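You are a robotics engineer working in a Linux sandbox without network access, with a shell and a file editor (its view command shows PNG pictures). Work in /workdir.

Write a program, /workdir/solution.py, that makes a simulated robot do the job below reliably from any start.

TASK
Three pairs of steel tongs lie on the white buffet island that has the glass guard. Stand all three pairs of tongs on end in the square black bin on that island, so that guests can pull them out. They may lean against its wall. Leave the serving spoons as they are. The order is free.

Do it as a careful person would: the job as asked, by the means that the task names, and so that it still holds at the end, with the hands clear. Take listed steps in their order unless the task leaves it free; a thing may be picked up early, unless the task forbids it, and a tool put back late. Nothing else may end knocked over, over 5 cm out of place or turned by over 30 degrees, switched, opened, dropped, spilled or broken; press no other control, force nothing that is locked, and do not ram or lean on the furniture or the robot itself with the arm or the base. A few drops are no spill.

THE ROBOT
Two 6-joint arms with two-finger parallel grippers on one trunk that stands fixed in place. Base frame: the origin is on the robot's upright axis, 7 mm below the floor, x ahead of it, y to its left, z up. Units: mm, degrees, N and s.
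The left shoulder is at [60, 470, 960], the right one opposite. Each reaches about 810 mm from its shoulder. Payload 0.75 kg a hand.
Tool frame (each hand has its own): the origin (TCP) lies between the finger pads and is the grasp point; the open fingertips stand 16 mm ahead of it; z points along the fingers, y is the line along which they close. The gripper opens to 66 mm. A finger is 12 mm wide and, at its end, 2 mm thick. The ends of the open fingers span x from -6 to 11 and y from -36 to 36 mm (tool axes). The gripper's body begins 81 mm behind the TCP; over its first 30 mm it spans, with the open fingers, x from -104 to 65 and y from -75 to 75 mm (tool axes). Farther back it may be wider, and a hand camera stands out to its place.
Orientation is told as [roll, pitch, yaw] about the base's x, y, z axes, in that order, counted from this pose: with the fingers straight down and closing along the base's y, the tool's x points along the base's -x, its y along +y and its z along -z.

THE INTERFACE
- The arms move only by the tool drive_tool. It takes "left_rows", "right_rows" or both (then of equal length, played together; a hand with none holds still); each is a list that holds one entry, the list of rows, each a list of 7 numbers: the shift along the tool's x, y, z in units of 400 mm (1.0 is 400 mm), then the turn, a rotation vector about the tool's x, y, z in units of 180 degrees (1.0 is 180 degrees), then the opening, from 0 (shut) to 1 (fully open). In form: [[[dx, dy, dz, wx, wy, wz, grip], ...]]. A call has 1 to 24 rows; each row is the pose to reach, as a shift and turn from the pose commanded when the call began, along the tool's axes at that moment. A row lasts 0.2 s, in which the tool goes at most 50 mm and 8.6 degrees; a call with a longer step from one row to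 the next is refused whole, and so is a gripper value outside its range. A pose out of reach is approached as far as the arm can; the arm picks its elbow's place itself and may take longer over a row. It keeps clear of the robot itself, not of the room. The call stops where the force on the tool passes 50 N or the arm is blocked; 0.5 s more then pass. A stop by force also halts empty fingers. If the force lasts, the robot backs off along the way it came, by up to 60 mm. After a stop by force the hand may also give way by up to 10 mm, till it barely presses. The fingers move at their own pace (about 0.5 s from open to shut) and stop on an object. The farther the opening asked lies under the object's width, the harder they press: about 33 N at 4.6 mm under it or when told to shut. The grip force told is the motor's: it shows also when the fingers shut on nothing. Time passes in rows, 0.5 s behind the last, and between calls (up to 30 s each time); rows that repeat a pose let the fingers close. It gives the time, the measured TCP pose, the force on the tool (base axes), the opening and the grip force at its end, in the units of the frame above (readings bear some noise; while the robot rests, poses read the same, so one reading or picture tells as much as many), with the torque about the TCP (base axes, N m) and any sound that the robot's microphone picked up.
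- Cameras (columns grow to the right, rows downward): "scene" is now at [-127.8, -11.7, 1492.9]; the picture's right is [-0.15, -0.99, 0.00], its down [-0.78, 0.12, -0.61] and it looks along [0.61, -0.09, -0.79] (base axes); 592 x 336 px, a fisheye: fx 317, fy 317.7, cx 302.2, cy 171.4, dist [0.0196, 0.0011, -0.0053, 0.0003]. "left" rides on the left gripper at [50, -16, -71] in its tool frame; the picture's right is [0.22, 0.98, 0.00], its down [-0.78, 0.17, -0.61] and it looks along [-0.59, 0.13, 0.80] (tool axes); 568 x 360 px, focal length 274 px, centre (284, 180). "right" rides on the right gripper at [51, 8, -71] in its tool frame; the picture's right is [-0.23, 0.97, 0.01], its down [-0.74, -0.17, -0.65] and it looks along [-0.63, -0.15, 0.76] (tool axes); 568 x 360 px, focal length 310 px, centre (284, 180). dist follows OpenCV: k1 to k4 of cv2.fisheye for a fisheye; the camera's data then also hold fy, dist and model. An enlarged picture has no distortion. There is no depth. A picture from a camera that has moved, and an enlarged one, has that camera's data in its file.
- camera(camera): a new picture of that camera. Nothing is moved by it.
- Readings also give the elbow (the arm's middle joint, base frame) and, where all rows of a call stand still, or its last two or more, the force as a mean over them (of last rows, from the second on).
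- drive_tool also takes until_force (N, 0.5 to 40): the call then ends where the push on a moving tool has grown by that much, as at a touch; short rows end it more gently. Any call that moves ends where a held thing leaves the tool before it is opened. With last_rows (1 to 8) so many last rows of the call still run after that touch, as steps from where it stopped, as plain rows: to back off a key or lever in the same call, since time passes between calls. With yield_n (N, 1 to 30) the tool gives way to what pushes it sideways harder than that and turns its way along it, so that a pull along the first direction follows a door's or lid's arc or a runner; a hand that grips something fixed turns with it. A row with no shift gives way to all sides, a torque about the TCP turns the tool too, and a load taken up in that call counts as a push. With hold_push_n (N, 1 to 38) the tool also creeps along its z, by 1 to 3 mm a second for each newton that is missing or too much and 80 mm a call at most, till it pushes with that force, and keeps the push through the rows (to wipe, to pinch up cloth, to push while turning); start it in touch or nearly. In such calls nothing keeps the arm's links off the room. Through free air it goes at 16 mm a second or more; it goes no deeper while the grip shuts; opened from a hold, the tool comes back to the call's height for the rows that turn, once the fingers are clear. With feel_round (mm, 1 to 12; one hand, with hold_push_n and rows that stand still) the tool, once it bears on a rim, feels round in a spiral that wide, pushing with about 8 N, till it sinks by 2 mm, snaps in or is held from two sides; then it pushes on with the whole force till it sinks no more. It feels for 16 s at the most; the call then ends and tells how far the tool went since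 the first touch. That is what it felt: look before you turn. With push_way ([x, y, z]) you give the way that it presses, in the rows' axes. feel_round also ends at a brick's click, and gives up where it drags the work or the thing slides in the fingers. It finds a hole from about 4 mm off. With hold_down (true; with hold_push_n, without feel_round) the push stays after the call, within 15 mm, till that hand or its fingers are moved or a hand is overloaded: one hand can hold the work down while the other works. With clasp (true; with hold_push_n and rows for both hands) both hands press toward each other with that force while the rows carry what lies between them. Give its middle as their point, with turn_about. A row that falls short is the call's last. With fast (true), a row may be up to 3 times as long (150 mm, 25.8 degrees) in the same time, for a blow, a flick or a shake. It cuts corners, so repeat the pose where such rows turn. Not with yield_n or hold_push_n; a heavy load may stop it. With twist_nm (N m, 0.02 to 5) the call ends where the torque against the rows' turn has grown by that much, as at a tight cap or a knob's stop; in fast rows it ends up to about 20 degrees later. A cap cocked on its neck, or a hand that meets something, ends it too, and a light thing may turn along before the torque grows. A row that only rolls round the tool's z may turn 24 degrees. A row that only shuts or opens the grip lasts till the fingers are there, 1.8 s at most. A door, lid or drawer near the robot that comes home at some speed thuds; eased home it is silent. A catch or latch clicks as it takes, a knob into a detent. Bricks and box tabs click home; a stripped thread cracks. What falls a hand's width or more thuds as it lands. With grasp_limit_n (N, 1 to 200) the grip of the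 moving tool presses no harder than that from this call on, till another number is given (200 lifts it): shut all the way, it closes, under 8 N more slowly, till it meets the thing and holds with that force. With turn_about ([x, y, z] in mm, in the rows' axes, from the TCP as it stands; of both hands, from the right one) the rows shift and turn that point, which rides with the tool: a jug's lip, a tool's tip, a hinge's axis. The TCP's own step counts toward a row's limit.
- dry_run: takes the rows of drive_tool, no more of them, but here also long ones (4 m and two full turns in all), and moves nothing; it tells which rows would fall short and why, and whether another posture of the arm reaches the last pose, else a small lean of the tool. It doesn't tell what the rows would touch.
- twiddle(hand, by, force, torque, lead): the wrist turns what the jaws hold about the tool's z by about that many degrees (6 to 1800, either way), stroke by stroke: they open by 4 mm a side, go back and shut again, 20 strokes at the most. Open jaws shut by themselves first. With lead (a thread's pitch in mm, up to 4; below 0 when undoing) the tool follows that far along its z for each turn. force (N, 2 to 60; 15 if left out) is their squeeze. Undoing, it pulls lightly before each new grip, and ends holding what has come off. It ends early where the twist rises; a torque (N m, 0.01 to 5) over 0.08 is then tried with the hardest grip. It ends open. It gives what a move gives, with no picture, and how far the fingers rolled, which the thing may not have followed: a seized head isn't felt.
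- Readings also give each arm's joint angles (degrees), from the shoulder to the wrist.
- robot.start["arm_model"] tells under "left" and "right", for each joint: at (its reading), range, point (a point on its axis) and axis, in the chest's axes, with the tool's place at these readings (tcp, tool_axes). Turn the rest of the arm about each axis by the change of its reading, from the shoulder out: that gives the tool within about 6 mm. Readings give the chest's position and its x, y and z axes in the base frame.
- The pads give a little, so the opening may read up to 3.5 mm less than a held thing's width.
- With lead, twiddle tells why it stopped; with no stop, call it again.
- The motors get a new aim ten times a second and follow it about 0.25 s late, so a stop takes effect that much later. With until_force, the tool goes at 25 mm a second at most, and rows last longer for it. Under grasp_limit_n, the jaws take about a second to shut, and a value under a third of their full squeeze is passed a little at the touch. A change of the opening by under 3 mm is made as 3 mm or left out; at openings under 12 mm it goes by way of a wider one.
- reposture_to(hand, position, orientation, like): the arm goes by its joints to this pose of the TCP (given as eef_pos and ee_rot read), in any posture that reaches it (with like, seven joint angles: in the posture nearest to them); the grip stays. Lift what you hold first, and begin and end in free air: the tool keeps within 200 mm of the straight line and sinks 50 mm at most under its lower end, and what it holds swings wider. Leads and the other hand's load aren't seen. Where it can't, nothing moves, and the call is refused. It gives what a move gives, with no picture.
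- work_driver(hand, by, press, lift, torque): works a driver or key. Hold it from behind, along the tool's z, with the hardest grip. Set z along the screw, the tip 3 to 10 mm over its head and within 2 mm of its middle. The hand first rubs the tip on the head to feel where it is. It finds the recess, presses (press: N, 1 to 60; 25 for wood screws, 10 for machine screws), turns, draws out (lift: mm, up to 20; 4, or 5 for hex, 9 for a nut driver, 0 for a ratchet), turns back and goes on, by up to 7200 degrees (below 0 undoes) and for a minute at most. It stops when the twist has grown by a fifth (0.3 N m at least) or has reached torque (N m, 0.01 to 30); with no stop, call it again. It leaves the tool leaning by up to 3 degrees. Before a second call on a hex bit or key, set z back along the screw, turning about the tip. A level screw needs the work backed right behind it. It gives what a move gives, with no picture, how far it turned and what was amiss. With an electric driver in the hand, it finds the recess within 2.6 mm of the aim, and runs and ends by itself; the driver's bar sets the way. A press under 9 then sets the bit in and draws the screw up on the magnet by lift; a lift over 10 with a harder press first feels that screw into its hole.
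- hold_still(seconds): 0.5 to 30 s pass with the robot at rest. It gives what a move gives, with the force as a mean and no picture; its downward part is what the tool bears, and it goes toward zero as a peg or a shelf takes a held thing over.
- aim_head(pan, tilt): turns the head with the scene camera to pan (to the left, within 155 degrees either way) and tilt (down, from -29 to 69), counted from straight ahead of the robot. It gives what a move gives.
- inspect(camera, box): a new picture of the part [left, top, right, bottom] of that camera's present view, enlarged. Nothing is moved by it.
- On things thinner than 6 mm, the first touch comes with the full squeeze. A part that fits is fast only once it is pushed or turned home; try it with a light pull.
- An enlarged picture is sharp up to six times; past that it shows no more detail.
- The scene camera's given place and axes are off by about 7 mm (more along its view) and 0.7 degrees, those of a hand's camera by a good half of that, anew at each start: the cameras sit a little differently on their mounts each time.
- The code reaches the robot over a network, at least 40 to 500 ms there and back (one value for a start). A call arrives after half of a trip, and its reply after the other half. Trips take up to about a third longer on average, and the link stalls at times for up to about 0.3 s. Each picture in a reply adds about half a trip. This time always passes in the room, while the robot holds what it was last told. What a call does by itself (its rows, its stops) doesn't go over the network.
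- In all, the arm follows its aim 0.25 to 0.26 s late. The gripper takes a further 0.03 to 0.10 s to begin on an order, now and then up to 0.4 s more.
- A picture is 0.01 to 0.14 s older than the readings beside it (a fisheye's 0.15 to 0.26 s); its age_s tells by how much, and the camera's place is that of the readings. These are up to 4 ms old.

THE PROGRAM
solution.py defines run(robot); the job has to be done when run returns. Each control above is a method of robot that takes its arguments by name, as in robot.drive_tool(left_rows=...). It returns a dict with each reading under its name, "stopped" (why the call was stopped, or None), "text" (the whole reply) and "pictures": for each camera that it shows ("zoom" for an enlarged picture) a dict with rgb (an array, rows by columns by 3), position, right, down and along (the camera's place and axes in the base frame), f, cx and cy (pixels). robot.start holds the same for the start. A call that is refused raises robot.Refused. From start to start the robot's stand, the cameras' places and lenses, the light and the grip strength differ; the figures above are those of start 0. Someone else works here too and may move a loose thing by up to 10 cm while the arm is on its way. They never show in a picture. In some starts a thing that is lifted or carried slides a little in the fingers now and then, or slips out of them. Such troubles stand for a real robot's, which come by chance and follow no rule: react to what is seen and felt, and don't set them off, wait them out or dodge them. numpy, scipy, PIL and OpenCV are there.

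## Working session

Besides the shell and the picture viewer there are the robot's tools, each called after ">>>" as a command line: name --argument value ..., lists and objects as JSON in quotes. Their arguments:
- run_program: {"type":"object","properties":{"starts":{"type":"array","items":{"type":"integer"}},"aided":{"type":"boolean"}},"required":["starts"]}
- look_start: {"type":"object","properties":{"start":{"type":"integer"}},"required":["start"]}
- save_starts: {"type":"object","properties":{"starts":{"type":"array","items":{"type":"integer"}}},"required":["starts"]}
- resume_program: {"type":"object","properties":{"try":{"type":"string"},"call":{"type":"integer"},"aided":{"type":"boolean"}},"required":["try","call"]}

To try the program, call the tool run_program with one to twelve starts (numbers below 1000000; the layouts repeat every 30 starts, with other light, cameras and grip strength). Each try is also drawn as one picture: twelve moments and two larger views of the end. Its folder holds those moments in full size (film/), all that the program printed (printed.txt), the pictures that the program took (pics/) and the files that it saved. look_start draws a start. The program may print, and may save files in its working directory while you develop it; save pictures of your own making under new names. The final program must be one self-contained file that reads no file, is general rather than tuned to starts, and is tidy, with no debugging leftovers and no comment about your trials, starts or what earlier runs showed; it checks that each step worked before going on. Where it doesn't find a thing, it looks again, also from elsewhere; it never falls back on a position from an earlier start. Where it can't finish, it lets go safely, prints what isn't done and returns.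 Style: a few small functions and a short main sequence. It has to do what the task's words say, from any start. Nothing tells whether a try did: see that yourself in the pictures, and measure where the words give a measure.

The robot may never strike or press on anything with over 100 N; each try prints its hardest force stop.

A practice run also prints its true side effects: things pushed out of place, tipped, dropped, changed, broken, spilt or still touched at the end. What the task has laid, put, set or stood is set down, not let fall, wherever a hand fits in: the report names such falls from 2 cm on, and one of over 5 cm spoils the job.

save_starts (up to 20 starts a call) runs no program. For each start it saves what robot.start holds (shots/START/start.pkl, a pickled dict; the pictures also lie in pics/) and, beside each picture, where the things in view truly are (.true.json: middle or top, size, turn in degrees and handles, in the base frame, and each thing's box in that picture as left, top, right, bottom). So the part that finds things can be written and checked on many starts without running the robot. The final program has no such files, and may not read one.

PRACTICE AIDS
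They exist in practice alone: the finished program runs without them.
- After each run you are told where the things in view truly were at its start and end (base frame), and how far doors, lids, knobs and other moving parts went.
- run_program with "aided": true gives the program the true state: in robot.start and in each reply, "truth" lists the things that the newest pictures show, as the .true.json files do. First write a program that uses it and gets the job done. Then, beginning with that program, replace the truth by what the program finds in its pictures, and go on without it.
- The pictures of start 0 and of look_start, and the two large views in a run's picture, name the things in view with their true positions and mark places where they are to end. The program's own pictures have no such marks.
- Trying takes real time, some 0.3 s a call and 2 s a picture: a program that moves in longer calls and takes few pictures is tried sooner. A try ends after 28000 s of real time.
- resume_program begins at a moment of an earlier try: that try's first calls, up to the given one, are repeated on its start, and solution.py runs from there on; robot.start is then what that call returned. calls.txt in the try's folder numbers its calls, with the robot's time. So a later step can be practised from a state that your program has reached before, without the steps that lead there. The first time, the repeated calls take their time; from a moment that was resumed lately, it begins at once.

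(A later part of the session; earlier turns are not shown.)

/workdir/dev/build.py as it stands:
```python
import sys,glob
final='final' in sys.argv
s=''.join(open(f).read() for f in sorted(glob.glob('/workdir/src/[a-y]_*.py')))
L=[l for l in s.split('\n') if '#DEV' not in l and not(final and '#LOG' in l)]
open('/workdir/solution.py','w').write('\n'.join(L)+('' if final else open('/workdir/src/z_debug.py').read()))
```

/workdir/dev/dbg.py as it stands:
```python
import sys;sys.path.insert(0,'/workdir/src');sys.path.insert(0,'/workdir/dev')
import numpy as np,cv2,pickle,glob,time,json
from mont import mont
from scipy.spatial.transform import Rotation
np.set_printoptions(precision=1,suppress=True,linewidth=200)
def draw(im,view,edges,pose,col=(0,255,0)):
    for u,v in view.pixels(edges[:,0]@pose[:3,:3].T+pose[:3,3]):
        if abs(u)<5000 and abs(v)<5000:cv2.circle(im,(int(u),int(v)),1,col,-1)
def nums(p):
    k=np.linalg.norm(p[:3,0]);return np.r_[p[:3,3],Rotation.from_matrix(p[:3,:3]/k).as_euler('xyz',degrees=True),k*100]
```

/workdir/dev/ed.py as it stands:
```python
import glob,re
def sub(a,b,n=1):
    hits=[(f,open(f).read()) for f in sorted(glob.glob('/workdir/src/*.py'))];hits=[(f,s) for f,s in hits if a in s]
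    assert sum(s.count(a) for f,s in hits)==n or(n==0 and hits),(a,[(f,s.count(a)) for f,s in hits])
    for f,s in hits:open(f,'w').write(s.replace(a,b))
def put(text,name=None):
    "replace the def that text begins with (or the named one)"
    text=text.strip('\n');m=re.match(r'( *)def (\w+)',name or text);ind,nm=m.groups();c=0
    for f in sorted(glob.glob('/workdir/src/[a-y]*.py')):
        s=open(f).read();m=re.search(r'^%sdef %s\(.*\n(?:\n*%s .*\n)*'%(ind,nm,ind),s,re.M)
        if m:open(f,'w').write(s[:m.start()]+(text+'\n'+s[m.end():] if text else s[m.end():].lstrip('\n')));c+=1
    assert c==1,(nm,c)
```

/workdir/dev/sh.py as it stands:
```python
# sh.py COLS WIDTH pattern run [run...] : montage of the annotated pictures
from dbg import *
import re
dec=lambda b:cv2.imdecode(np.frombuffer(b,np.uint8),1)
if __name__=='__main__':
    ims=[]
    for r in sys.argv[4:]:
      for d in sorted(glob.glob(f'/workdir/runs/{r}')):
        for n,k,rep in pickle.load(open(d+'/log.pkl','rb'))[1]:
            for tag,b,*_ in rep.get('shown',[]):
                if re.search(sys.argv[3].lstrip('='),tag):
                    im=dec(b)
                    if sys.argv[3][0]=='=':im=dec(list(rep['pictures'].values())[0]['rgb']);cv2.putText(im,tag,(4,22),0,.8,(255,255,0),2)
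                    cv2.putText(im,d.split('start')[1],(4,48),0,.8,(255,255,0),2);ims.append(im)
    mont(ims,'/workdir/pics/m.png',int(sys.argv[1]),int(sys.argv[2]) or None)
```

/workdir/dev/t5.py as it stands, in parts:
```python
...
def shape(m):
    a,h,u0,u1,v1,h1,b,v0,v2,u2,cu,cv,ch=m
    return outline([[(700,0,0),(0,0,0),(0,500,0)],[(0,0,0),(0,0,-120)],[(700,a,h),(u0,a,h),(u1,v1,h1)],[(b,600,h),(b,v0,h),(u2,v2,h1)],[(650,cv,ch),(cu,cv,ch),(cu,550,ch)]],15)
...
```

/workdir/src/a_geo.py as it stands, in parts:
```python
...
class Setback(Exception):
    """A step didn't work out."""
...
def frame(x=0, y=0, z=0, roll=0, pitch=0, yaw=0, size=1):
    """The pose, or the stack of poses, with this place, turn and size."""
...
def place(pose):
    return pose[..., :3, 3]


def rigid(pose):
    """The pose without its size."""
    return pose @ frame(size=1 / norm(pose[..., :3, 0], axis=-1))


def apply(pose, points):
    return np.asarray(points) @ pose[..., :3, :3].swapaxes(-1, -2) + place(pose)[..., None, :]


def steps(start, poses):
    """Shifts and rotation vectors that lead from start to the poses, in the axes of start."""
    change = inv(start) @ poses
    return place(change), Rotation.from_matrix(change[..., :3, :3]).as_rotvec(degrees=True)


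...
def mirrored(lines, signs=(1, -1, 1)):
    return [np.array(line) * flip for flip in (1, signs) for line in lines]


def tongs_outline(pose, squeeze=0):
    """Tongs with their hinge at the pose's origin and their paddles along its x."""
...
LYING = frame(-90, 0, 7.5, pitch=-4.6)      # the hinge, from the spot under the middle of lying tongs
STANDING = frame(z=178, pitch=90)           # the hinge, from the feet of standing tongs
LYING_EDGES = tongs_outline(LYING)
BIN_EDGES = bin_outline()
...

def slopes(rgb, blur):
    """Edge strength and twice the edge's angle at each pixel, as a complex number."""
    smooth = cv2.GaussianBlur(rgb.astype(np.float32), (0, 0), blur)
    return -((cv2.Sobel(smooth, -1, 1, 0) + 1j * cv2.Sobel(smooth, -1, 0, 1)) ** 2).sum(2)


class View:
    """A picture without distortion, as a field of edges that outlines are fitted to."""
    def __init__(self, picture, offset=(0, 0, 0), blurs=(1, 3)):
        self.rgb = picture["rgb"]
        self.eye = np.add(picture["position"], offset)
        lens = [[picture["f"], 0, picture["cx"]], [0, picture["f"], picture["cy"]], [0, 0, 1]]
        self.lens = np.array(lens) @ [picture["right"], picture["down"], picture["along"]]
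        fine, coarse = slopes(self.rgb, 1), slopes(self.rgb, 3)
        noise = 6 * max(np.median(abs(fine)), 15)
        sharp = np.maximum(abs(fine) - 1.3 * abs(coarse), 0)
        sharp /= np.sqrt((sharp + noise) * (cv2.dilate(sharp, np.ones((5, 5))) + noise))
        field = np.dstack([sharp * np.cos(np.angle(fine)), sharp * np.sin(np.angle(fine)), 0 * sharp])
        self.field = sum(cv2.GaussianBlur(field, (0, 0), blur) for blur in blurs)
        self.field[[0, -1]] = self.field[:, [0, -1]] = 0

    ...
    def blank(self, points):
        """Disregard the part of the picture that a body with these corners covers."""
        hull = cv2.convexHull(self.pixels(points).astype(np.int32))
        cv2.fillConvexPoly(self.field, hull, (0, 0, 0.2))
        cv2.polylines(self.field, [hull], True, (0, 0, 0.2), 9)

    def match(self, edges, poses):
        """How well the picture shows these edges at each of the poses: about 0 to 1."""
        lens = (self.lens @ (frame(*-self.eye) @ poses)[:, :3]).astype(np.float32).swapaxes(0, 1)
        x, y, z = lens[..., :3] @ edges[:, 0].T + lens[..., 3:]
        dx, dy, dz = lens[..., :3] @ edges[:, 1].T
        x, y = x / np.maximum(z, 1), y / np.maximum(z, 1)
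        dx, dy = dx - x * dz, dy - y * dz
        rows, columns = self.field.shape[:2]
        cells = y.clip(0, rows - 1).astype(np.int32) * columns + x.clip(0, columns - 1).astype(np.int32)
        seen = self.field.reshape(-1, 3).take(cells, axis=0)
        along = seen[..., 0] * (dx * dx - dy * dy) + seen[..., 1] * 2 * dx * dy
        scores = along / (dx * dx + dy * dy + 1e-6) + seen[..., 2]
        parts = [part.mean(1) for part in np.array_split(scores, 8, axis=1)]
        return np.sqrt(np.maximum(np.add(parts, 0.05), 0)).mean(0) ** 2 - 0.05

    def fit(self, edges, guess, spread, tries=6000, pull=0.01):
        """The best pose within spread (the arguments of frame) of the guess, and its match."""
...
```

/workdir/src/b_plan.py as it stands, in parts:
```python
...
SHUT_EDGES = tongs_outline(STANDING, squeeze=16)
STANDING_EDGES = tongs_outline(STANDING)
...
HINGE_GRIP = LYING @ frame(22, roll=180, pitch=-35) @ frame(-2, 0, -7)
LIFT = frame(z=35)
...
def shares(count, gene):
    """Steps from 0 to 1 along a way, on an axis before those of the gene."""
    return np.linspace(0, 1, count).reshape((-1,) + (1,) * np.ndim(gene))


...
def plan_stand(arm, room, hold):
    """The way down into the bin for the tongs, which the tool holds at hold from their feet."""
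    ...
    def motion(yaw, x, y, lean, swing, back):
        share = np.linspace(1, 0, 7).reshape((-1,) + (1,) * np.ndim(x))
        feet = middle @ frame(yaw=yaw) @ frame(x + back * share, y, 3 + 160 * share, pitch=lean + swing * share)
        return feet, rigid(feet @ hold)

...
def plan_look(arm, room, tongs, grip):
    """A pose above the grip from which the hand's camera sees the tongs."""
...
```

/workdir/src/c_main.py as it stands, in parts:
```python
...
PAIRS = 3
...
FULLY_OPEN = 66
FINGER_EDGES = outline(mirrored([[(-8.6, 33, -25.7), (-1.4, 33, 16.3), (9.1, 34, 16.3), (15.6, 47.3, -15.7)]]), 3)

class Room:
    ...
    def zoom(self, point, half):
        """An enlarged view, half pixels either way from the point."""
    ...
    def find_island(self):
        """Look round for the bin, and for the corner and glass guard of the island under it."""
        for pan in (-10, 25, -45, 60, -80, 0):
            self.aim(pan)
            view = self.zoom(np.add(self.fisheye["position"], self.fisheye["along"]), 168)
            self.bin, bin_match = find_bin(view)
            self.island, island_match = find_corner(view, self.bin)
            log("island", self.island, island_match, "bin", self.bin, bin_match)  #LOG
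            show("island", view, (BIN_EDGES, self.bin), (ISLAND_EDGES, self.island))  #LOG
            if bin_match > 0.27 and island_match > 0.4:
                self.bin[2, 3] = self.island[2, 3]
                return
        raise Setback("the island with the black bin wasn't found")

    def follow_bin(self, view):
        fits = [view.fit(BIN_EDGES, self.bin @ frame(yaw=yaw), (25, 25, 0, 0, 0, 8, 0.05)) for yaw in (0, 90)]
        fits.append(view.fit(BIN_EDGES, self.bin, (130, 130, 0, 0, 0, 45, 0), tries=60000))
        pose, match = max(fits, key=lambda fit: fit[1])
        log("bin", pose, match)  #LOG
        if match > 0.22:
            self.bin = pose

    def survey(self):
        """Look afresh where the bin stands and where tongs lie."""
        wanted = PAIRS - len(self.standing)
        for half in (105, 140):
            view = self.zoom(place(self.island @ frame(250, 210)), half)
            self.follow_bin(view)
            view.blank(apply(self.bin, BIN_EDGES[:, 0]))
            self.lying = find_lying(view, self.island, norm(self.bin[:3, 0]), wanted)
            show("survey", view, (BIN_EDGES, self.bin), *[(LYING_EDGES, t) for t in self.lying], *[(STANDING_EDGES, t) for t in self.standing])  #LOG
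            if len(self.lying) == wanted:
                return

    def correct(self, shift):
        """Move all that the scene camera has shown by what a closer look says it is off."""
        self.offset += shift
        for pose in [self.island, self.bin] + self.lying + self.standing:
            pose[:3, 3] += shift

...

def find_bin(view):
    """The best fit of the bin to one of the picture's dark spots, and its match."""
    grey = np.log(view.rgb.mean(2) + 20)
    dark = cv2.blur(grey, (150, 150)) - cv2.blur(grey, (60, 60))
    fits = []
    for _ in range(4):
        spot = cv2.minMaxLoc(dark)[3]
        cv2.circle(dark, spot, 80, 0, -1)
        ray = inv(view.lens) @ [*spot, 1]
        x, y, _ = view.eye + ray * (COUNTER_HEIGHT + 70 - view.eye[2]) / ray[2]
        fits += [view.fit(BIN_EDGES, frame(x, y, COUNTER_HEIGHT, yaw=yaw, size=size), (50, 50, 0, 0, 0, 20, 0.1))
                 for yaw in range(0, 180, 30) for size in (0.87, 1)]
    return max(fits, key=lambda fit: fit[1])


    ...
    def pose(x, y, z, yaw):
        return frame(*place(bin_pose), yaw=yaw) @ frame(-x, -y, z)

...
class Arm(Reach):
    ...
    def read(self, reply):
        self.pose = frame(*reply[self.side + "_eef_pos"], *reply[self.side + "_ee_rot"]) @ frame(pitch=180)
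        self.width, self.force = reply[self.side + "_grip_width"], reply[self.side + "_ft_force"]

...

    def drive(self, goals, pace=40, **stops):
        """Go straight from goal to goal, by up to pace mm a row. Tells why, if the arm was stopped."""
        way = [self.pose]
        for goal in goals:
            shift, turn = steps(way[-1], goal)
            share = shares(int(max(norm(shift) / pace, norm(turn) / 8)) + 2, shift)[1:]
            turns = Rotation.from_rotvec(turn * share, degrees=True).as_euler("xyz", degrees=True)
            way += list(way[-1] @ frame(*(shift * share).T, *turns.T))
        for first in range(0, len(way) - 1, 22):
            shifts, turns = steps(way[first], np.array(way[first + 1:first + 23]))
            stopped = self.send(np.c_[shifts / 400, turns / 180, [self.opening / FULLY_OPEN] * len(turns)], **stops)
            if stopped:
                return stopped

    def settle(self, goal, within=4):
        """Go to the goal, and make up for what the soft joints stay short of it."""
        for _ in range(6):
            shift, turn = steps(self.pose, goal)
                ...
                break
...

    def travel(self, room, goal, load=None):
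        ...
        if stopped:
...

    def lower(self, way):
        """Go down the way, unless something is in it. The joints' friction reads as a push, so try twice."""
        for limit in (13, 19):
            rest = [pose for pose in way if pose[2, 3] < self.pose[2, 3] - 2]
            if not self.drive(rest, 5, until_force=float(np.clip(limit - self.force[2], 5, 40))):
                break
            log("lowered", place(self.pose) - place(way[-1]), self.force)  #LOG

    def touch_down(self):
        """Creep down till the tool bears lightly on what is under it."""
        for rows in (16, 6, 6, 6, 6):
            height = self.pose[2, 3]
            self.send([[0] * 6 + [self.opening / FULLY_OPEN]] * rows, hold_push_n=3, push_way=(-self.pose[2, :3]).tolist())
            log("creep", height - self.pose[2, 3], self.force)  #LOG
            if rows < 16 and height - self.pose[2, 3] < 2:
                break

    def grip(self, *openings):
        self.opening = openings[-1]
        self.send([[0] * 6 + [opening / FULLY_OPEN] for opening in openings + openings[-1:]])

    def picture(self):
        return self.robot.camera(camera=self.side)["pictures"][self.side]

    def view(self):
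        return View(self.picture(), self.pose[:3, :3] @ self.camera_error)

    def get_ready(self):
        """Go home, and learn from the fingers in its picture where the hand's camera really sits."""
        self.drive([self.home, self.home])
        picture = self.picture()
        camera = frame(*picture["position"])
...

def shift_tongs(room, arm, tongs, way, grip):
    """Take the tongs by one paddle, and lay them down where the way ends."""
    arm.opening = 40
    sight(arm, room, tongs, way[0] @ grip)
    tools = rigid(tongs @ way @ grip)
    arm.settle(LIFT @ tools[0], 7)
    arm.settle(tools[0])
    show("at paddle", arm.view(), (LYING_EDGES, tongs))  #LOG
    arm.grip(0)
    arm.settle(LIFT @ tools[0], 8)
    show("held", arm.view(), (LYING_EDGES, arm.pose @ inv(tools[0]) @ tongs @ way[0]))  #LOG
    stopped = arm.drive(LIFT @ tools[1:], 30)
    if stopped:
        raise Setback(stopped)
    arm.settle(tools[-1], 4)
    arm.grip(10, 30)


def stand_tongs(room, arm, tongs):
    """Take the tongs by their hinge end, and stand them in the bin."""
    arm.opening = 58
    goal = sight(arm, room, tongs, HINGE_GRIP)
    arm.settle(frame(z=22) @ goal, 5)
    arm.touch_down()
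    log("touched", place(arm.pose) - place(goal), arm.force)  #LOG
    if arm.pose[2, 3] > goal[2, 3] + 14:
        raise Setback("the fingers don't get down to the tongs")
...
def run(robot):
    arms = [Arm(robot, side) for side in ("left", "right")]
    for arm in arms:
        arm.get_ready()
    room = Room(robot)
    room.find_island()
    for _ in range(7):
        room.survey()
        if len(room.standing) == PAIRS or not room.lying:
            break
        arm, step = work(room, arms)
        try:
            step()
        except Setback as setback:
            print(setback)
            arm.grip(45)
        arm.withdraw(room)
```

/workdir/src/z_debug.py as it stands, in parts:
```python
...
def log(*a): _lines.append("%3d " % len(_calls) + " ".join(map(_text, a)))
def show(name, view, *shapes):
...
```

View /workdir/pics/m1.png

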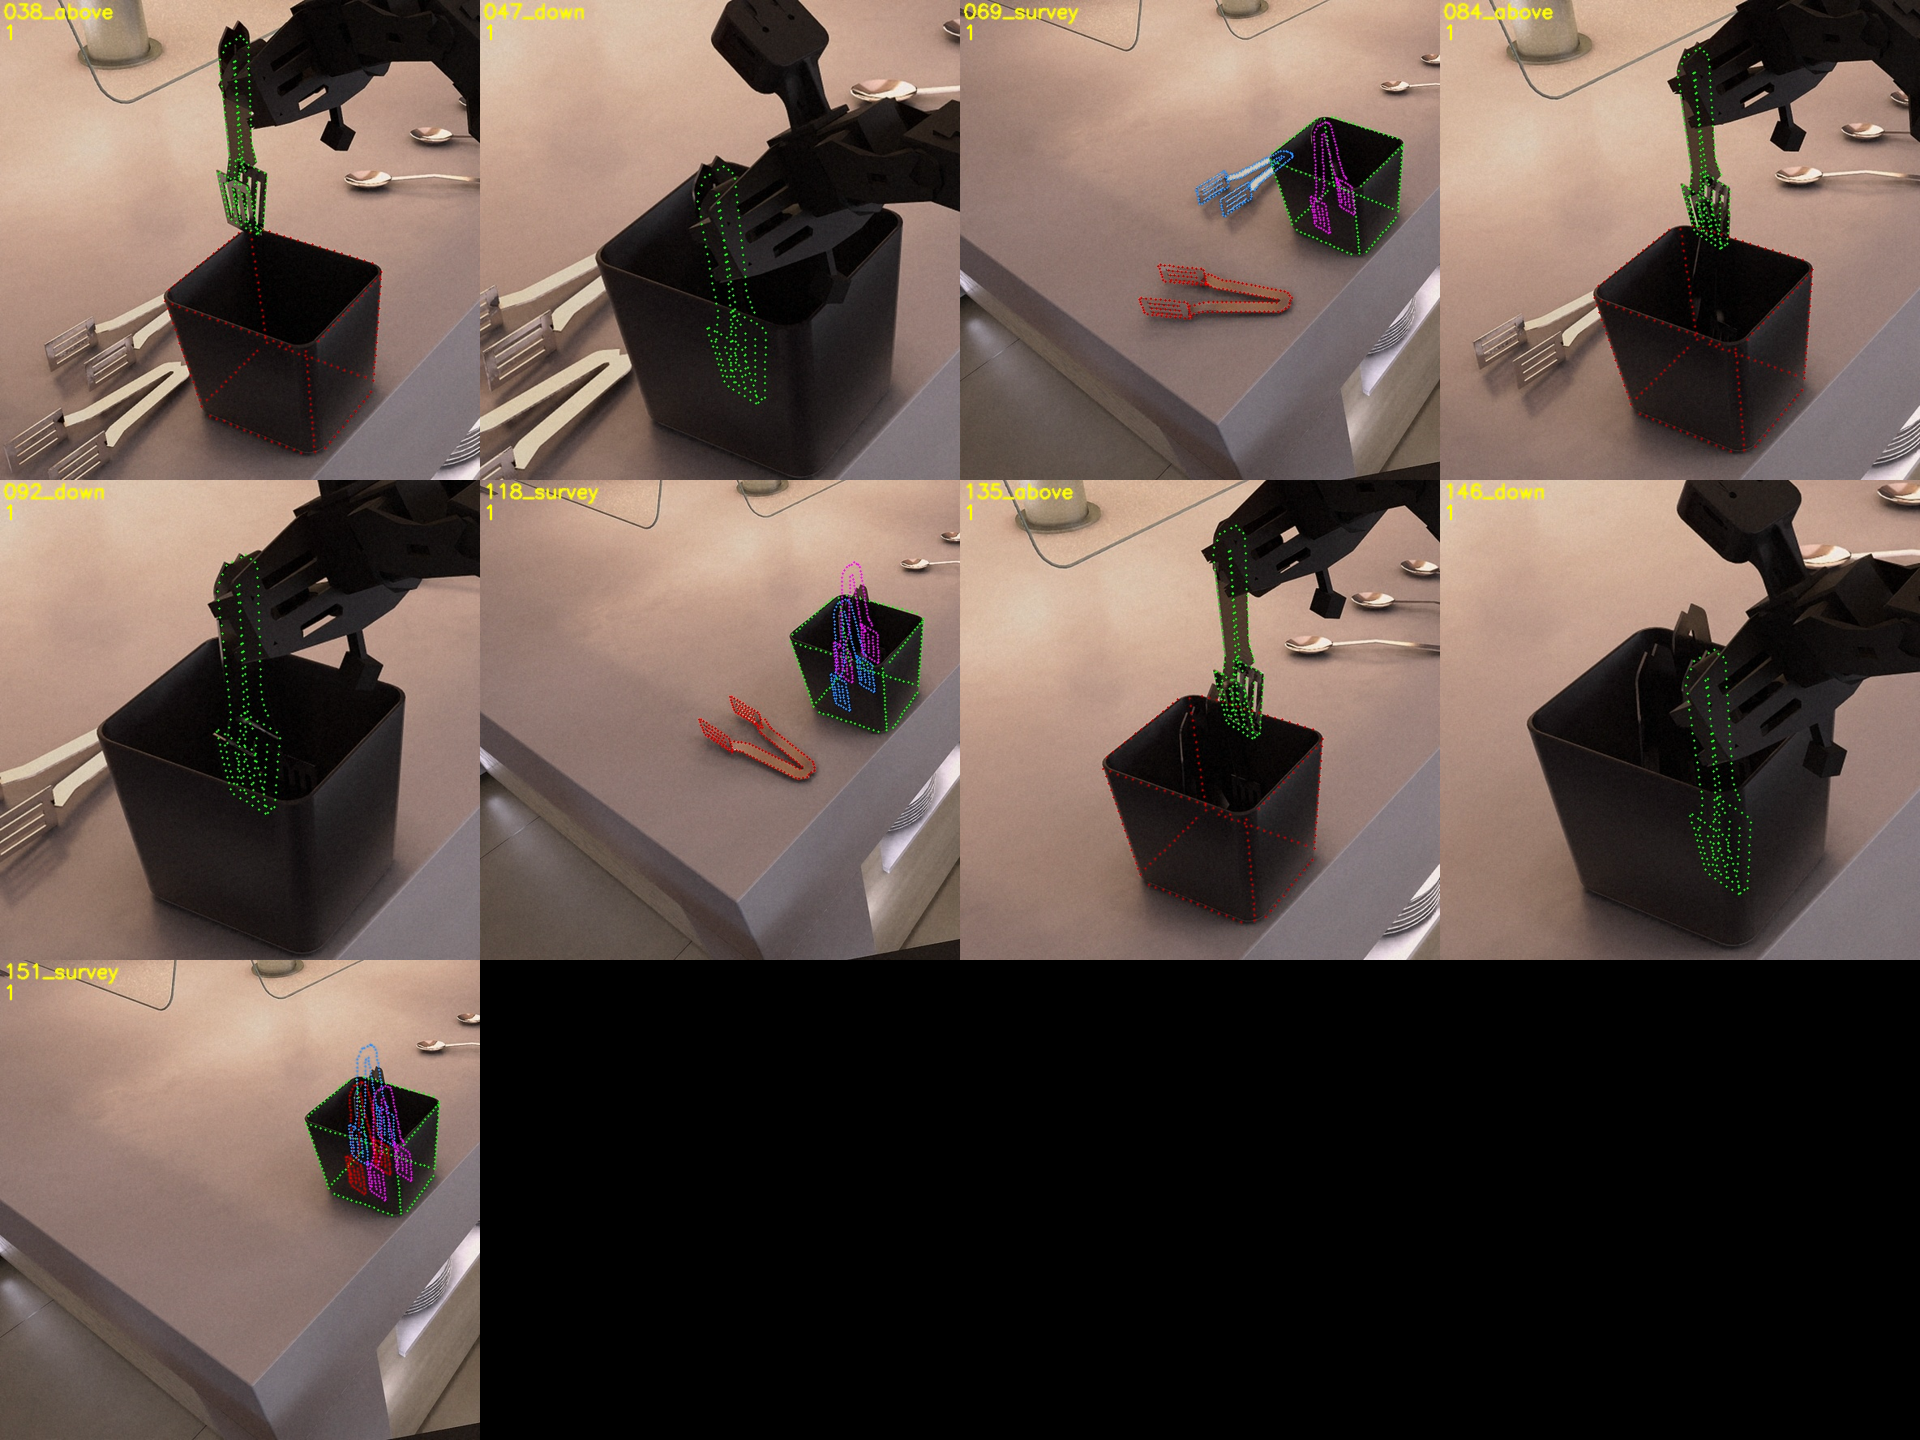

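View /workdir/pics/m.png

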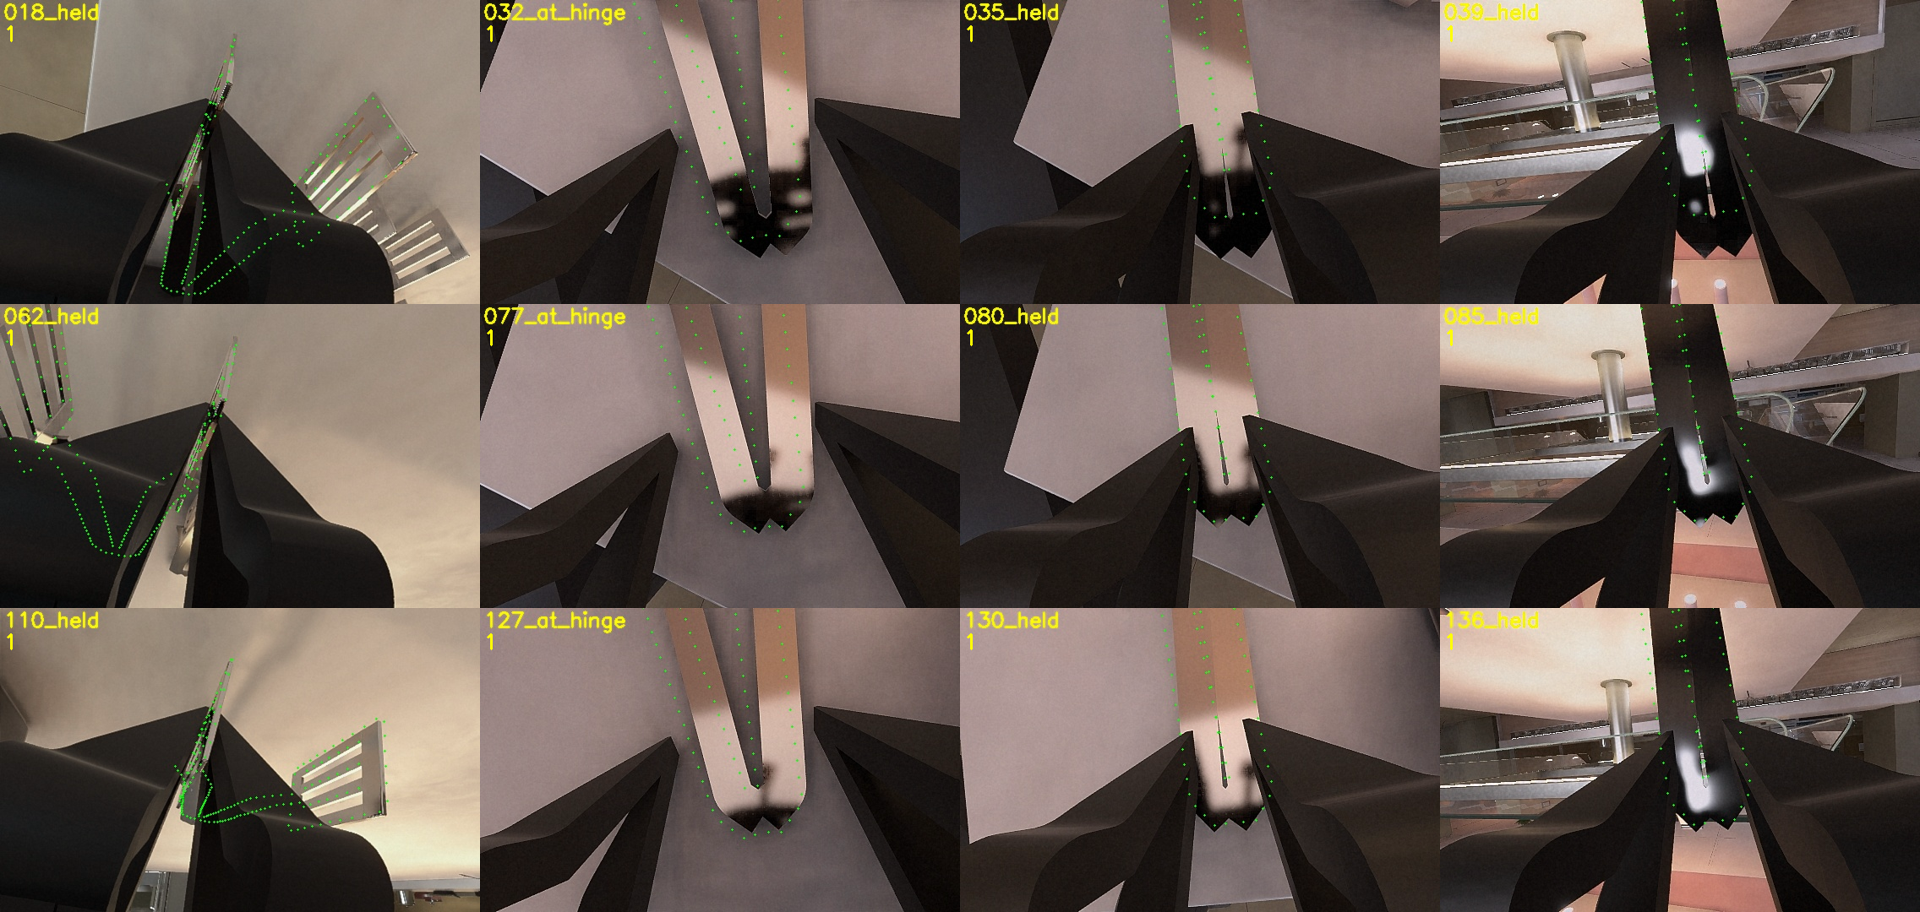

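```bash
cd /workdir/dev && python3 - <<'E'
from ed import *
# --- views
sub("self.field[[0, -1]] = self.field[:, [0, -1]] = 0","self.field[[0, -1]] = self.field[:, [0, -1]] = UNSEEN")
sub("(0, 0, 0.2)","UNSEEN",2)
sub("def slopes(","UNSEEN = (0, 0, 0.2)    # what counts for an edge that is hidden or outside the picture\n\n\ndef slopes(")
sub('''    def match(self, edges, poses):''','''    def visible(self, edges, pose):
        """Those of the edges that are neither hidden nor outside the picture."""
        x, y = np.clip(self.pixels(apply(pose, edges[:, 0])), 0, np.subtract(self.rgb.shape[1::-1], 1)).astype(int).T
        return edges[self.field[y, x, 2] == 0]

    def match(self, edges, poses):''')
sub('''def find_bin(view):''','''def fit_bin(view, guess, spread, tries=6000):
    """Fit the bin by its rim and its contour."""
    pixels = view.pixels(apply(guess, BIN_EDGES[:, 0])).astype(np.float32)
    hull = cv2.convexHull(pixels)
    outer = np.array([cv2.pointPolygonTest(hull, pixel, True) < 2 for pixel in pixels.tolist()])
    return view.fit(BIN_EDGES[outer | (BIN_EDGES[:, 0, 2] > 138)], guess, spread, tries)


def find_bin(view):''')
sub("view.fit(BIN_EDGES, frame","fit_bin(view, frame");sub("view.fit(BIN_EDGES, self.bin","fit_bin(view, self.bin",2)
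sub("if match > 0.22:","if match > 0.35:");sub("bin_match > 0.27","bin_match > 0.4")
put('''
    def view(self):
        view = View(self.picture(), self.pose[:3, :3] @ self.camera_error)
        for finger in mirrored([np.add(FINGER, (0, self.width / 2, 0))]):
            view.blank(apply(self.pose, finger))
        return view
''')
sub("FINGER_EDGES = ","FINGER = [(-1, 0, 16), (9, 0, 16), (-14, 0, -55), (16, 15, -16), (24, 36, -55)]\nFINGER_EDGES = ")
# --- lowering
put('''
    def lower(self, way):
        """Creep down the way till the tool bears lightly on something. Tells how far above the way's end that is."""
        for call in range(14):
            height = self.pose[2, 3]
            goal = min(way, key=lambda pose: abs(pose[2, 3] - height + 20))
            shift, turn = steps(self.pose, frame(z=height - goal[2, 3]) @ goal)
            share = shares(8, shift)[1:]
            stopped = self.send(shift * share, turn * share, hold_push_n=3, push_way=(-self.pose[2, :3]).tolist())
            log("creep", place(self.pose) - place(goal), height - self.pose[2, 3], self.force)  #LOG
            bears = call > 0 and height - self.pose[2, 3] < 3 and self.force[2] > 0
            if stopped or bears or self.pose[2, 3] < way[-1][2, 3] - 25:
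                break
        log("lowered", place(self.pose) - place(way[-1]))  #LOG
        return self.pose[2, 3] - way[-1][2, 3]
''')
put('',"    def touch_down")
put('''
    def send(self, shifts, turns, openings=None, **options):
        openings = np.broadcast_to(openings or self.opening, len(shifts))
        rows = np.c_[shifts / 400, turns / 180, openings / FULLY_OPEN]
        reply = self.robot.drive_tool(**{self.side + "_rows": [rows.tolist()]}, **options)
        self.read(reply)
        return reply["stopped"]
''')
sub('''            shifts, turns = steps(way[first], np.array(way[first + 1:first + 23]))
            stopped = self.send(np.c_[shifts / 400, turns / 180, [self.opening / FULLY_OPEN] * len(turns)], **stops)
''','''            stopped = self.send(*steps(way[first], np.array(way[first + 1:first + 23])))
''')
sub("def drive(self, goals, pace=40, **stops)","def drive(self, goals, pace=40)")
put('''
    def grip(self, *openings):
        """Move the fingers through these openings."""
        self.opening = openings[-1]
        self.send(*np.zeros((2, len(openings) + 1, 3)), openings + openings[-1:])
''')
sub("share = np.linspace(1, 0, 7).reshape((-1,) + (1,) * np.ndim(x))","share = 1 - shares(9, x)")
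put('''
def sight(arm, room, tongs, grip, skew, spread):
    """Fit the tongs in the hand's picture and correct the room by it. Gives how the hand's readings are askew."""
    view, hand = arm.view(), frame(*place(arm.pose))
    guess = hand @ skew @ inv(hand) @ tongs
    edges = view.visible(LYING_EDGES, guess)
    seen, match = view.fit(edges, guess, spread, tries=60000, pull=0.03) if len(edges) > 20 else (guess, 0)
    log("sight", inv(guess) @ seen, match, len(edges))  #LOG
    show("sight", view, (edges, seen))  #LOG
    if match < 0.3:
        raise Setback("the tongs aren't where they lay")
    skew = seen @ inv(tongs)
    skew[:3, 3] = 0
    room.correct(place(hand @ inv(skew) @ inv(hand) @ seen @ grip) - place(tongs @ grip))
    log("offset", room.offset)  #LOG
    return skew


def hover(arm, room, tongs, grip):
    """Bring the open fingers over their place on the tongs, guided by the hand's camera."""
    look = plan_look(arm, room, tongs, rigid(tongs @ grip))
    arm.travel(room, look)
    arm.settle(look, 10)
    skew = sight(arm, room, tongs, grip, frame(), (35, 35, 22, 7, 7, 10, 0))
    arm.settle(LIFT @ rigid(tongs @ grip), 7)
    return sight(arm, room, tongs, grip, skew, (14, 14, 12, 4, 4, 4, 0))
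''')
put('''
def shift_tongs(room, arm, tongs, way, grip):
    """Take the tongs by one paddle, and lay them down where the way ends."""
    arm.opening = 40
    hover(arm, room, tongs, way[0] @ grip)
    tools = rigid(tongs @ way @ grip)
    arm.settle(tools[0], 5)
    arm.grip(0)
    log("width", "%.1f" % arm.width)  #LOG
    if not 0.8 < arm.width < 10:
        raise Setback("the fingers missed the paddle")
    arm.settle(LIFT @ tools[0], 10)
    stopped = arm.drive(LIFT @ tools[1:], 30)
    if stopped:
        raise Setback(stopped)
    arm.settle(tools[-1], 5)
    arm.grip(10, 30)
''')
put('''
def take_by_hinge(room, arm, tongs):
    """Grip the tongs at their hinge end and lift them. Gives the tool's pose at the grip."""
    arm.opening = 58
    skew = hover(arm, room, tongs, HINGE_GRIP)
    goal = rigid(tongs @ HINGE_GRIP)
    goal[:3, :3] = skew[:3, :3] @ goal[:3, :3]
    if arm.lower([goal]) > 14:
        raise Setback("the fingers don't get down to the tongs")
    arm.grip(40, 30, 26, 22, 18, 0)
    log("width", arm.width)  #LOG
    if arm.width < 8:
        raise Setback("the fingers missed the tongs")
    room.lying = [other for other in room.lying if other is not tongs]
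    arm.settle(frame(z=50) @ goal, 15)
    return goal


def see_hold(room, arm, size, hold):
    """Look how the tongs hang over the bin. Gives the tool's pose from their feet."""
    view = room.zoom(place(room.bin) + (0, 0, 160), 75)
    room.follow_bin(view)
    edges = tongs_outline(inv(hold) @ STANDING, 16)
    seen, match = view.fit(edges, arm.pose @ size, (20, 20, 20, 12, 25, 12, 0), tries=60000, pull=0.05)
    log("in hand", inv(arm.pose @ size) @ seen, match, arm.width)  #LOG
    show("above", view, (edges, seen), (BIN_EDGES, room.bin), (SHUT_EDGES[:1], seen @ inv(hold)))  #LOG
    show("held", arm.view(), (SHUT_EDGES, arm.pose @ size @ inv(hold)))  #LOG
    return hold @ inv(seen) @ arm.pose @ size


def stand_tongs(room, arm, tongs):
    """Take the tongs by their hinge end, and stand them in the bin."""
    take_by_hinge(room, arm, tongs)
    size, hold = frame(size=norm(tongs[:3, 0])), STANDING @ inv(LYING) @ HINGE_GRIP
    _, way = plan_stand(arm, room, hold)
    arm.travel(room, way[0], apply(size @ inv(hold), SHUT_EDGES[::9, 0]))
    arm.settle(way[0], 8)
    hold = see_hold(room, arm, size, hold)
    feet, way = plan_stand(arm, room, hold)
    arm.settle(way[0], 6)
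    short = arm.lower(way)
    for aside in ((8, 10, 0), (8, -10, 0), (16, 0, 0), (0, 20, 0), (0, -20, 0)):
        if short < 15 or arm.width < 8:
            break
        beside = frame(*feet[-1, :3, :3] @ aside) @ way
        arm.settle(min(beside, key=lambda pose: abs(pose[2, 3] - arm.pose[2, 3] - 20)), 6)
        short = arm.lower(beside)
    if arm.width < 8:
        raise Setback("the tongs slipped out")
    show("down", room.zoom(place(room.bin) + (0, 0, 120), 55), (SHUT_EDGES, arm.pose @ size @ inv(hold)), (BIN_EDGES[:1], room.bin), (BIN_EDGES[:1], feet[-1]))  #LOG
    arm.grip(*np.linspace(arm.width + 4, 46, 7))
    room.standing.append(arm.pose @ size @ inv(hold))
    arm.drive([frame(z=30) @ arm.pose], 15)
''',"def stand_tongs")
sub('''        wanted = PAIRS - len(self.standing)
''','''        wanted = PAIRS - len(self.standing)
        if self.standing: show("inside", self.zoom(place(self.bin) + (0, 0, 140), 30), *[(STANDING_EDGES, t) for t in self.standing])  #LOG
''')
sub("for _ in range(7):\n        room.survey","for _ in range(11):\n        room.survey")
sub("            print(setback)\n","            log('SETBACK', str(setback))  #LOG\n")
E
python3 build.py
```

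```text
(no output)
```

>>> run_program --starts '[0,2,13,14,19]' --aided true

```text
start 0: the program ran to its end; ended at 316 s after 180 calls; force stops 0; side effects: none; picture: runs/012_start0/film.png
truly, at the start (base frame, mm): pastry tongs middle [428.0, -192.0, 920.0], turned 45.0 degrees; left peel bin middle [541.0, -285.0, 969.0], turned -44.0 degrees; pastry tongs middle [518.0, -127.0, 920.0], turned 45.0 degrees; pastry tongs middle [653.0, -146.0, 920.0], turned 45.0 degrees; tongs arm middle [442.0, -155.0, 921.0], turned to -0.0 degrees (shut 0.0, open 16.0); tongs arm middle [532.0, -90.0, 921.0], turned to -0.0 degrees (shut 0.0, open 16.0)
truly, at the end (base frame, mm): pastry tongs middle [564.0, -252.0, 991.0], turned 140.0 degrees; left peel bin middle [541.0, -285.0, 969.0], turned -44.0 degrees; pastry tongs middle [562.0, -322.0, 991.0], turned 136.0 degrees; pastry tongs middle [514.0, -299.0, 991.0], turned 136.0 degrees; tongs arm middle [489.0, -275.0, 975.0], turned to 1.1 degrees (shut 0.0, open 16.0); tongs arm middle [538.0, -298.0, 975.0], turned to 1.1 degrees (shut 0.0, open 16.0); tongs arm middle [537.0, -229.0, 975.0], turned to -0.0 degrees (shut 0.0, open 16.0)
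truly, parts that move: tongs arm turns from 0 (shut) to 16 (open) degrees: -0 at the start, -0 to -0 on the way, -0 at the end; tongs arm turns from 0 (shut) to 16 (open) degrees: -0 at the start, -0 to -0 on the way, -0 at the end; tongs arm turns from 0 (shut) to 16 (open) degrees: -0 at the start, -0 to -0 on the way, -0 at the end; tongs arm turns from 0 (shut) to 16 (open) degrees: -0 at the start, -0 to -0 on the way, -0 at the end; tongs arm turns from 0 (shut) to 16 (open) degrees: 0.2 at the start, 0.2 to 0.2 on the way, 0.2 at the end; tongs arm turns from 0 (shut) to 16 (open) degrees: -0 at the start, -0 to -0 on the way, -0 at the end; tongs arm turns from 0 (shut) to 16 (open) degrees: -0 at the start, -0 to -0 on the way, -0 at the end; tongs arm turns from 0 (shut) to 16 (open) degrees: -0 at the start, -0 to -0 on the way, -0 at the end

start 2: the program ran to its end; ended at 340 s after 162 calls; force stops 0; side effects: none; picture: runs/012_start2/film.png
truly, at the start (base frame, mm): pastry tongs middle [392.0, 117.0, 903.0], turned 38.0 degrees; left peel bin middle [489.0, 12.0, 952.0], turned -55.0 degrees; pastry tongs middle [491.0, 171.0, 903.0], turned 38.0 degrees; pastry tongs middle [621.0, 135.0, 903.0], turned 38.0 degrees; tongs arm middle [411.0, 152.0, 905.0], turned to -0.0 degrees (shut 0.0, open 16.0); tongs arm middle [509.0, 206.0, 905.0], turned to -0.0 degrees (shut 0.0, open 16.0)
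truly, at the end (base frame, mm): pastry tongs middle [523.0, 20.0, 974.0], turned 123.0 degrees; left peel bin middle [489.0, 12.0, 952.0], turned -55.0 degrees; pastry tongs middle [494.0, 10.0, 974.0], turned 135.0 degrees; pastry tongs middle [480.0, -2.0, 975.0], turned 135.0 degrees
truly, parts that move: tongs arm turns from 0 (shut) to 16 (open) degrees: -0 at the start, -0 to -0 on the way, 0 at the end; tongs arm turns from 0 (shut) to 16 (open) degrees: -0 at the start, -0 to -0 on the way, -0 at the end; tongs arm turns from 0 (shut) to 16 (open) degrees: -0 at the start, -0 to -0 on the way, -0 at the end; tongs arm turns from 0 (shut) to 16 (open) degrees: -0 at the start, -0 to -0 on the way, -0 at the end; tongs arm turns from 0 (shut) to 16 (open) degrees: -0 at the start, -0 to -0 on the way, -0 at the end; tongs arm turns from 0 (shut) to 16 (open) degrees: -0 at the start, -0 to -0 on the way, -0 at the end; tongs arm turns from 0 (shut) to 16 (open) degrees: -0 at the start, -0 to -0 on the way, -0 at the end; tongs arm turns from 0 (shut) to 16 (open) degrees: 0 at the start, 0 to 0 on the way, 0 at the end

start 13: the program ran to its end; ended at 292 s after 175 calls; force stops 0; side effects: none; picture: runs/012_start13/film.png
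truly, at the start (base frame, mm): pastry tongs middle [486.0, -47.0, 906.0], turned 5.0 degrees; left peel bin middle [506.0, -200.0, 958.0], turned -81.0 degrees; pastry tongs middle [599.0, -72.0, 906.0], turned 5.0 degrees; pastry tongs middle [690.0, -175.0, 906.0], turned 5.0 degrees; tongs arm middle [523.0, -27.0, 907.0], turned to -0.0 degrees (shut 0.0, open 16.0)
truly, at the end (base frame, mm): pastry tongs middle [581.0, -299.0, 981.0], turned 106.0 degrees; left peel bin middle [549.0, -296.0, 958.0], turned -83.0 degrees; pastry tongs middle [562.0, -302.0, 982.0], turned 106.0 degrees; pastry tongs middle [521.0, -297.0, 981.0], turned 98.0 degrees; tongs arm middle [515.0, -259.0, 964.0], turned to -0.0 degrees (shut 0.0, open 16.0); tongs arm middle [553.0, -270.0, 964.0], turned to 3.1 degrees (shut 0.0, open 16.0); tongs arm middle [570.0, -262.0, 964.0], turned to -0.0 degrees (shut 0.0, open 16.0)
truly, parts that move: tongs arm turns from 0 (shut) to 16 (open) degrees: -0 at the start, -0 to -0 on the way, -0 at the end; tongs arm turns from 0 (shut) to 16 (open) degrees: -0 at the start, -0 to -0 on the way, -0 at the end; tongs arm turns from 0 (shut) to 16 (open) degrees: -0 at the start, -0 to -0 on the way, -0 at the end; tongs arm turns from 0 (shut) to 16 (open) degrees: -0 at the start, -0 to -0 on the way, -0 at the end; tongs arm turns from 0 (shut) to 16 (open) degrees: -0 at the start, -0 to -0 on the way, -0 at the end; tongs arm turns from 0 (shut) to 16 (open) degrees: -0 at the start, -0 to -0 on the way, -0 at the end; tongs arm turns from 0 (shut) to 16 (open) degrees: -0 at the start, -0 to -0 on the way, -0 at the end; tongs arm turns from 0 (shut) to 16 (open) degrees: -0 at the start, -0 to -0 on the way, -0 at the end

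start 14: the program ran to its end; ended at 294 s after 171 calls; force stops 0; side effects: none; picture: runs/012_start14/film.png
truly, at the start (base frame, mm): pastry tongs middle [411.0, -202.0, 916.0], turned 8.0 degrees; left peel bin middle [445.0, -355.0, 968.0], turned -92.0 degrees; pastry tongs middle [521.0, -224.0, 916.0], turned 9.0 degrees; pastry tongs middle [616.0, -323.0, 916.0], turned 8.0 degrees; tongs arm middle [447.0, -179.0, 917.0], turned to -0.0 degrees (shut 0.0, open 16.0)
truly, at the end (base frame, mm): pastry tongs middle [491.0, -371.0, 992.0], turned 86.0 degrees; left peel bin middle [445.0, -355.0, 968.0], turned -92.0 degrees; pastry tongs middle [457.0, -370.0, 992.0], turned 61.0 degrees; pastry tongs middle [424.0, -375.0, 992.0], turned 75.0 degrees; tongs arm middle [434.0, -337.0, 975.0], turned to -0.0 degrees (shut 0.0, open 16.0); tongs arm middle [476.0, -336.0, 975.0], turned to -0.0 degrees (shut 0.0, open 16.0); tongs arm middle [493.0, -332.0, 975.0], turned to -0.0 degrees (shut 0.0, open 16.0)
truly, parts that move: tongs arm turns from 0 (shut) to 16 (open) degrees: -0 at the start, -0 to -0 on the way, -0 at the end; tongs arm turns from 0 (shut) to 16 (open) degrees: -0 at the start, -0 to -0 on the way, -0 at the end; tongs arm turns from 0 (shut) to 16 (open) degrees: -0 at the start, -0 to -0 on the way, -0 at the end; tongs arm turns from 0 (shut) to 16 (open) degrees: -0 at the start, -0 to -0 on the way, -0 at the end; tongs arm turns from 0 (shut) to 16 (open) degrees: -0 at the start, -0 to -0 on the way, -0 at the end; tongs arm turns from 0 (shut) to 16 (open) degrees: -0 at the start, -0 to -0 on the way, -0 at the end; tongs arm turns from 0 (shut) to 16 (open) degrees: -0 at the start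, -0 to -0 on the way, -0 at the end; tongs arm turns from 0 (shut) to 16 (open) degrees: -0 at the start, -0 to -0 on the way, -0 at the end

start 19: the program ran to its end; ended at 335 s after 161 calls; force stops 0; side effects: none; picture: runs/012_start19/film.png
truly, at the start (base frame, mm): pastry tongs middle [429.0, 138.0, 911.0], turned 48.0 degrees; left peel bin middle [552.0, 34.0, 963.0], turned -40.0 degrees; pastry tongs middle [528.0, 196.0, 911.0], turned 48.0 degrees; pastry tongs middle [663.0, 182.0, 911.0], turned 48.0 degrees; tongs arm middle [442.0, 178.0, 912.0], turned to -0.0 degrees (shut 0.0, open 16.0); tongs arm middle [541.0, 235.0, 912.0], turned to -0.0 degrees (shut 0.0, open 16.0)
truly, at the end (base frame, mm): pastry tongs middle [581.0, 48.0, 986.0], turned 141.0 degrees; left peel bin middle [552.0, 34.0, 963.0], turned -40.0 degrees; pastry tongs middle [562.0, 28.0, 986.0], turned 141.0 degrees; pastry tongs middle [543.0, 7.0, 987.0], turned 141.0 degrees
truly, parts that move: tongs arm turns from 0 (shut) to 16 (open) degrees: -0 at the start, -0 to -0 on the way, -0 at the end; tongs arm turns from 0 (shut) to 16 (open) degrees: -0 at the start, -0 to -0 on the way, -0 at the end; tongs arm turns from 0 (shut) to 16 (open) degrees: -0 at the start, -0 to -0 on the way, -0 at the end; tongs arm turns from 0 (shut) to 16 (open) degrees: -0 at the start, -0 to -0 on the way, -0 at the end; tongs arm turns from 0 (shut) to 16 (open) degrees: -0 at the start, -0 to -0 on the way, -0 at the end; tongs arm turns from 0 (shut) to 16 (open) degrees: -0 at the start, -0 to -0 on the way, -0 at the end; tongs arm turns from 0 (shut) to 16 (open) degrees: -0 at the start, -0 to -0 on the way, -0 at the end; tongs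 arm turns from 0 (shut) to 16 (open) degrees: -0 at the start, -0 to -0 on the way, -0 at the end
```

```bash
cd /workdir && for s in 0 2 13 14 19; do echo "== $s"; grep -E "SETBACK|!|lowered|in hand|width" runs/012_start$s/out.txt | cut -c1-130 | sed 's/^ *//' | tr '\n' ';'; echo; done; grep -E " bin|shift plan" runs/012_start13/out.txt; python3 dev/sh.py 5 380 '=inside' '012_*'
```

```text
== 0
15 width 1.8;33 lowered [-1 2 1];34    ! - heard: thud;34 width 16;40 in hand [-3 2 0 -1 2 3 100] 0.43 16;49 lowered [1 0 5];63 width 1.7;87 lowered [3 0 3];88    ! - heard: thud;88 width 16;94 in hand [-5 3 4 0 4 4 100] 0.43 16;100 lowered [-2 -1 62];108 lowered [1 1 6];110    ! - heard: thud;125 width 1.7;144 lowered [0 1 -1];145    ! - heard: thud;145 width 16;151 in hand [-4 1 1 -1 2 5 100] 0.43 16;160 lowered [-1 0 60];173 lowered [0 -1 4];
== 2
15 width 1.8;33 lowered [0 1 -2];34    ! - heard: thud;34 width 16;41 in hand [7 2 3 1 -1 -4 100] 0.41 16;53 lowered [2 0 1];67 width 1.8;87 lowered [0 0 -4];88    ! - heard: thud;88 width 16;93 in hand [-2 1 0 2 1 -3 100] 0.41 16;103 lowered [1 -1 1];118 width 1.8;138 lowered [1 1 -3];139    ! - heard: thud;139 width 16;145 in hand [1 1 1 1 0 -3 100] 0.47 16;155 lowered [0 1 0];
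== 13
18 width 2.1;25    ! - left hand out of reach, approached as far as the arm can: row 6 (row 6: the arm is stretched; short by 14.0 mm and 0.0 ;37 lowered [3 1 -1];38    ! - heard: thud;38 width 17;44 in hand [-1 -1 0 0 -4 -2 100] 0.54 17;56 lowered [1 0 1];73 width 2.1;94 lowered [4 2 -2];95    ! - heard: thud;95 width 17;100 in hand [-1 3 2 1 -1 -2 100] 0.37 17;111 lowered [1 0 2];125 width 2.1;148 lowered [1 1 -2];149    ! - heard: thud;149 width 17;157 in hand [3 2 1 2 -1 -4 100] 0.43 17;168 lowered [1 -1 -2];
== 14
14 width 2.0;33 lowered [0 0 -3];34    ! - heard: thud;34 width 17;40 in hand [-5 7 0 0 5 -5 100] 0.53 17;53 lowered [1 1 6];66 width 2.0;87 lowered [0 -1 -4];88    ! - heard: thud;88 width 17;93 in hand [-6 12 3 0 7 -4 100] 0.48 17;106 lowered [1 1 3];120 width 4.5;142 lowered [0 0 -4];143    ! - heard: thud;143 width 17;149 in hand [4 -7 1 3 5 -4 100] 0.50 17;164 lowered [1 1 -3];
== 19
15 width 1.9;33 lowered [0 1 -3];34    ! - heard: thud;34 width 17;38 in hand [-5 4 3 2 3 -1 100] 0.41 17;48 lowered [1 -1 6];63 width 1.9;82 lowered [2 0 -4];83    ! - heard: thud;83 width 17;87 in hand [-11 3 2 3 4 0 100] 0.41 17;98 lowered [0 0 3];100    ! - right hand out of reach, approached as far as the arm can: row 1 (row 1: the arm can't take that pose from this posture;114 width 1.9;134 lowered [2 1 -4];135    ! - heard: thud;135 width 17;143 in hand [-4 4 5 4 1 -3 100] 0.44 17;154 lowered [1 0 -1];
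  7 island [395 128 895 0 0 -86 100] 0.75 bin [496 -193 900 0 0 100 92] 0.71
  8 bin [501 -193 895 0 0 99 93] 0.73
  8 shift plan left [0 0 62 17 80 16 -38 0] [19 7]
  8 shift plan right [0 0 48 39 66 -8 -52 2] [12 10]
 28 bin [507 -196 886 0 0 99 93] 0.74
 44 bin [545 -284 893 0 0 100 93] 0.75
 63 bin [548 -292 893 0 0 98 92] 0.68
 63 shift plan left [-1 17 62 46 72 108 -27 1] [24 20]
 63 shift plan right [1 19 42 36 56 75 -36 1] [24 21]
 84 bin [544 -294 885 0 0 98 92] 0.69
100 bin [549 -291 894 0 0 98 93] 0.69
118 bin [549 -291 894 0 0 98 93] 0.68
118 shift plan right [1 35 62 23 150 232 -24 0] [14 13]
138 bin [545 -293 893 0 0 98 93] 0.69
157 bin [546 -290 895 0 0 98 93] 0.69
175 bin [546 -290 895 0 0 98 93] 0.70
```

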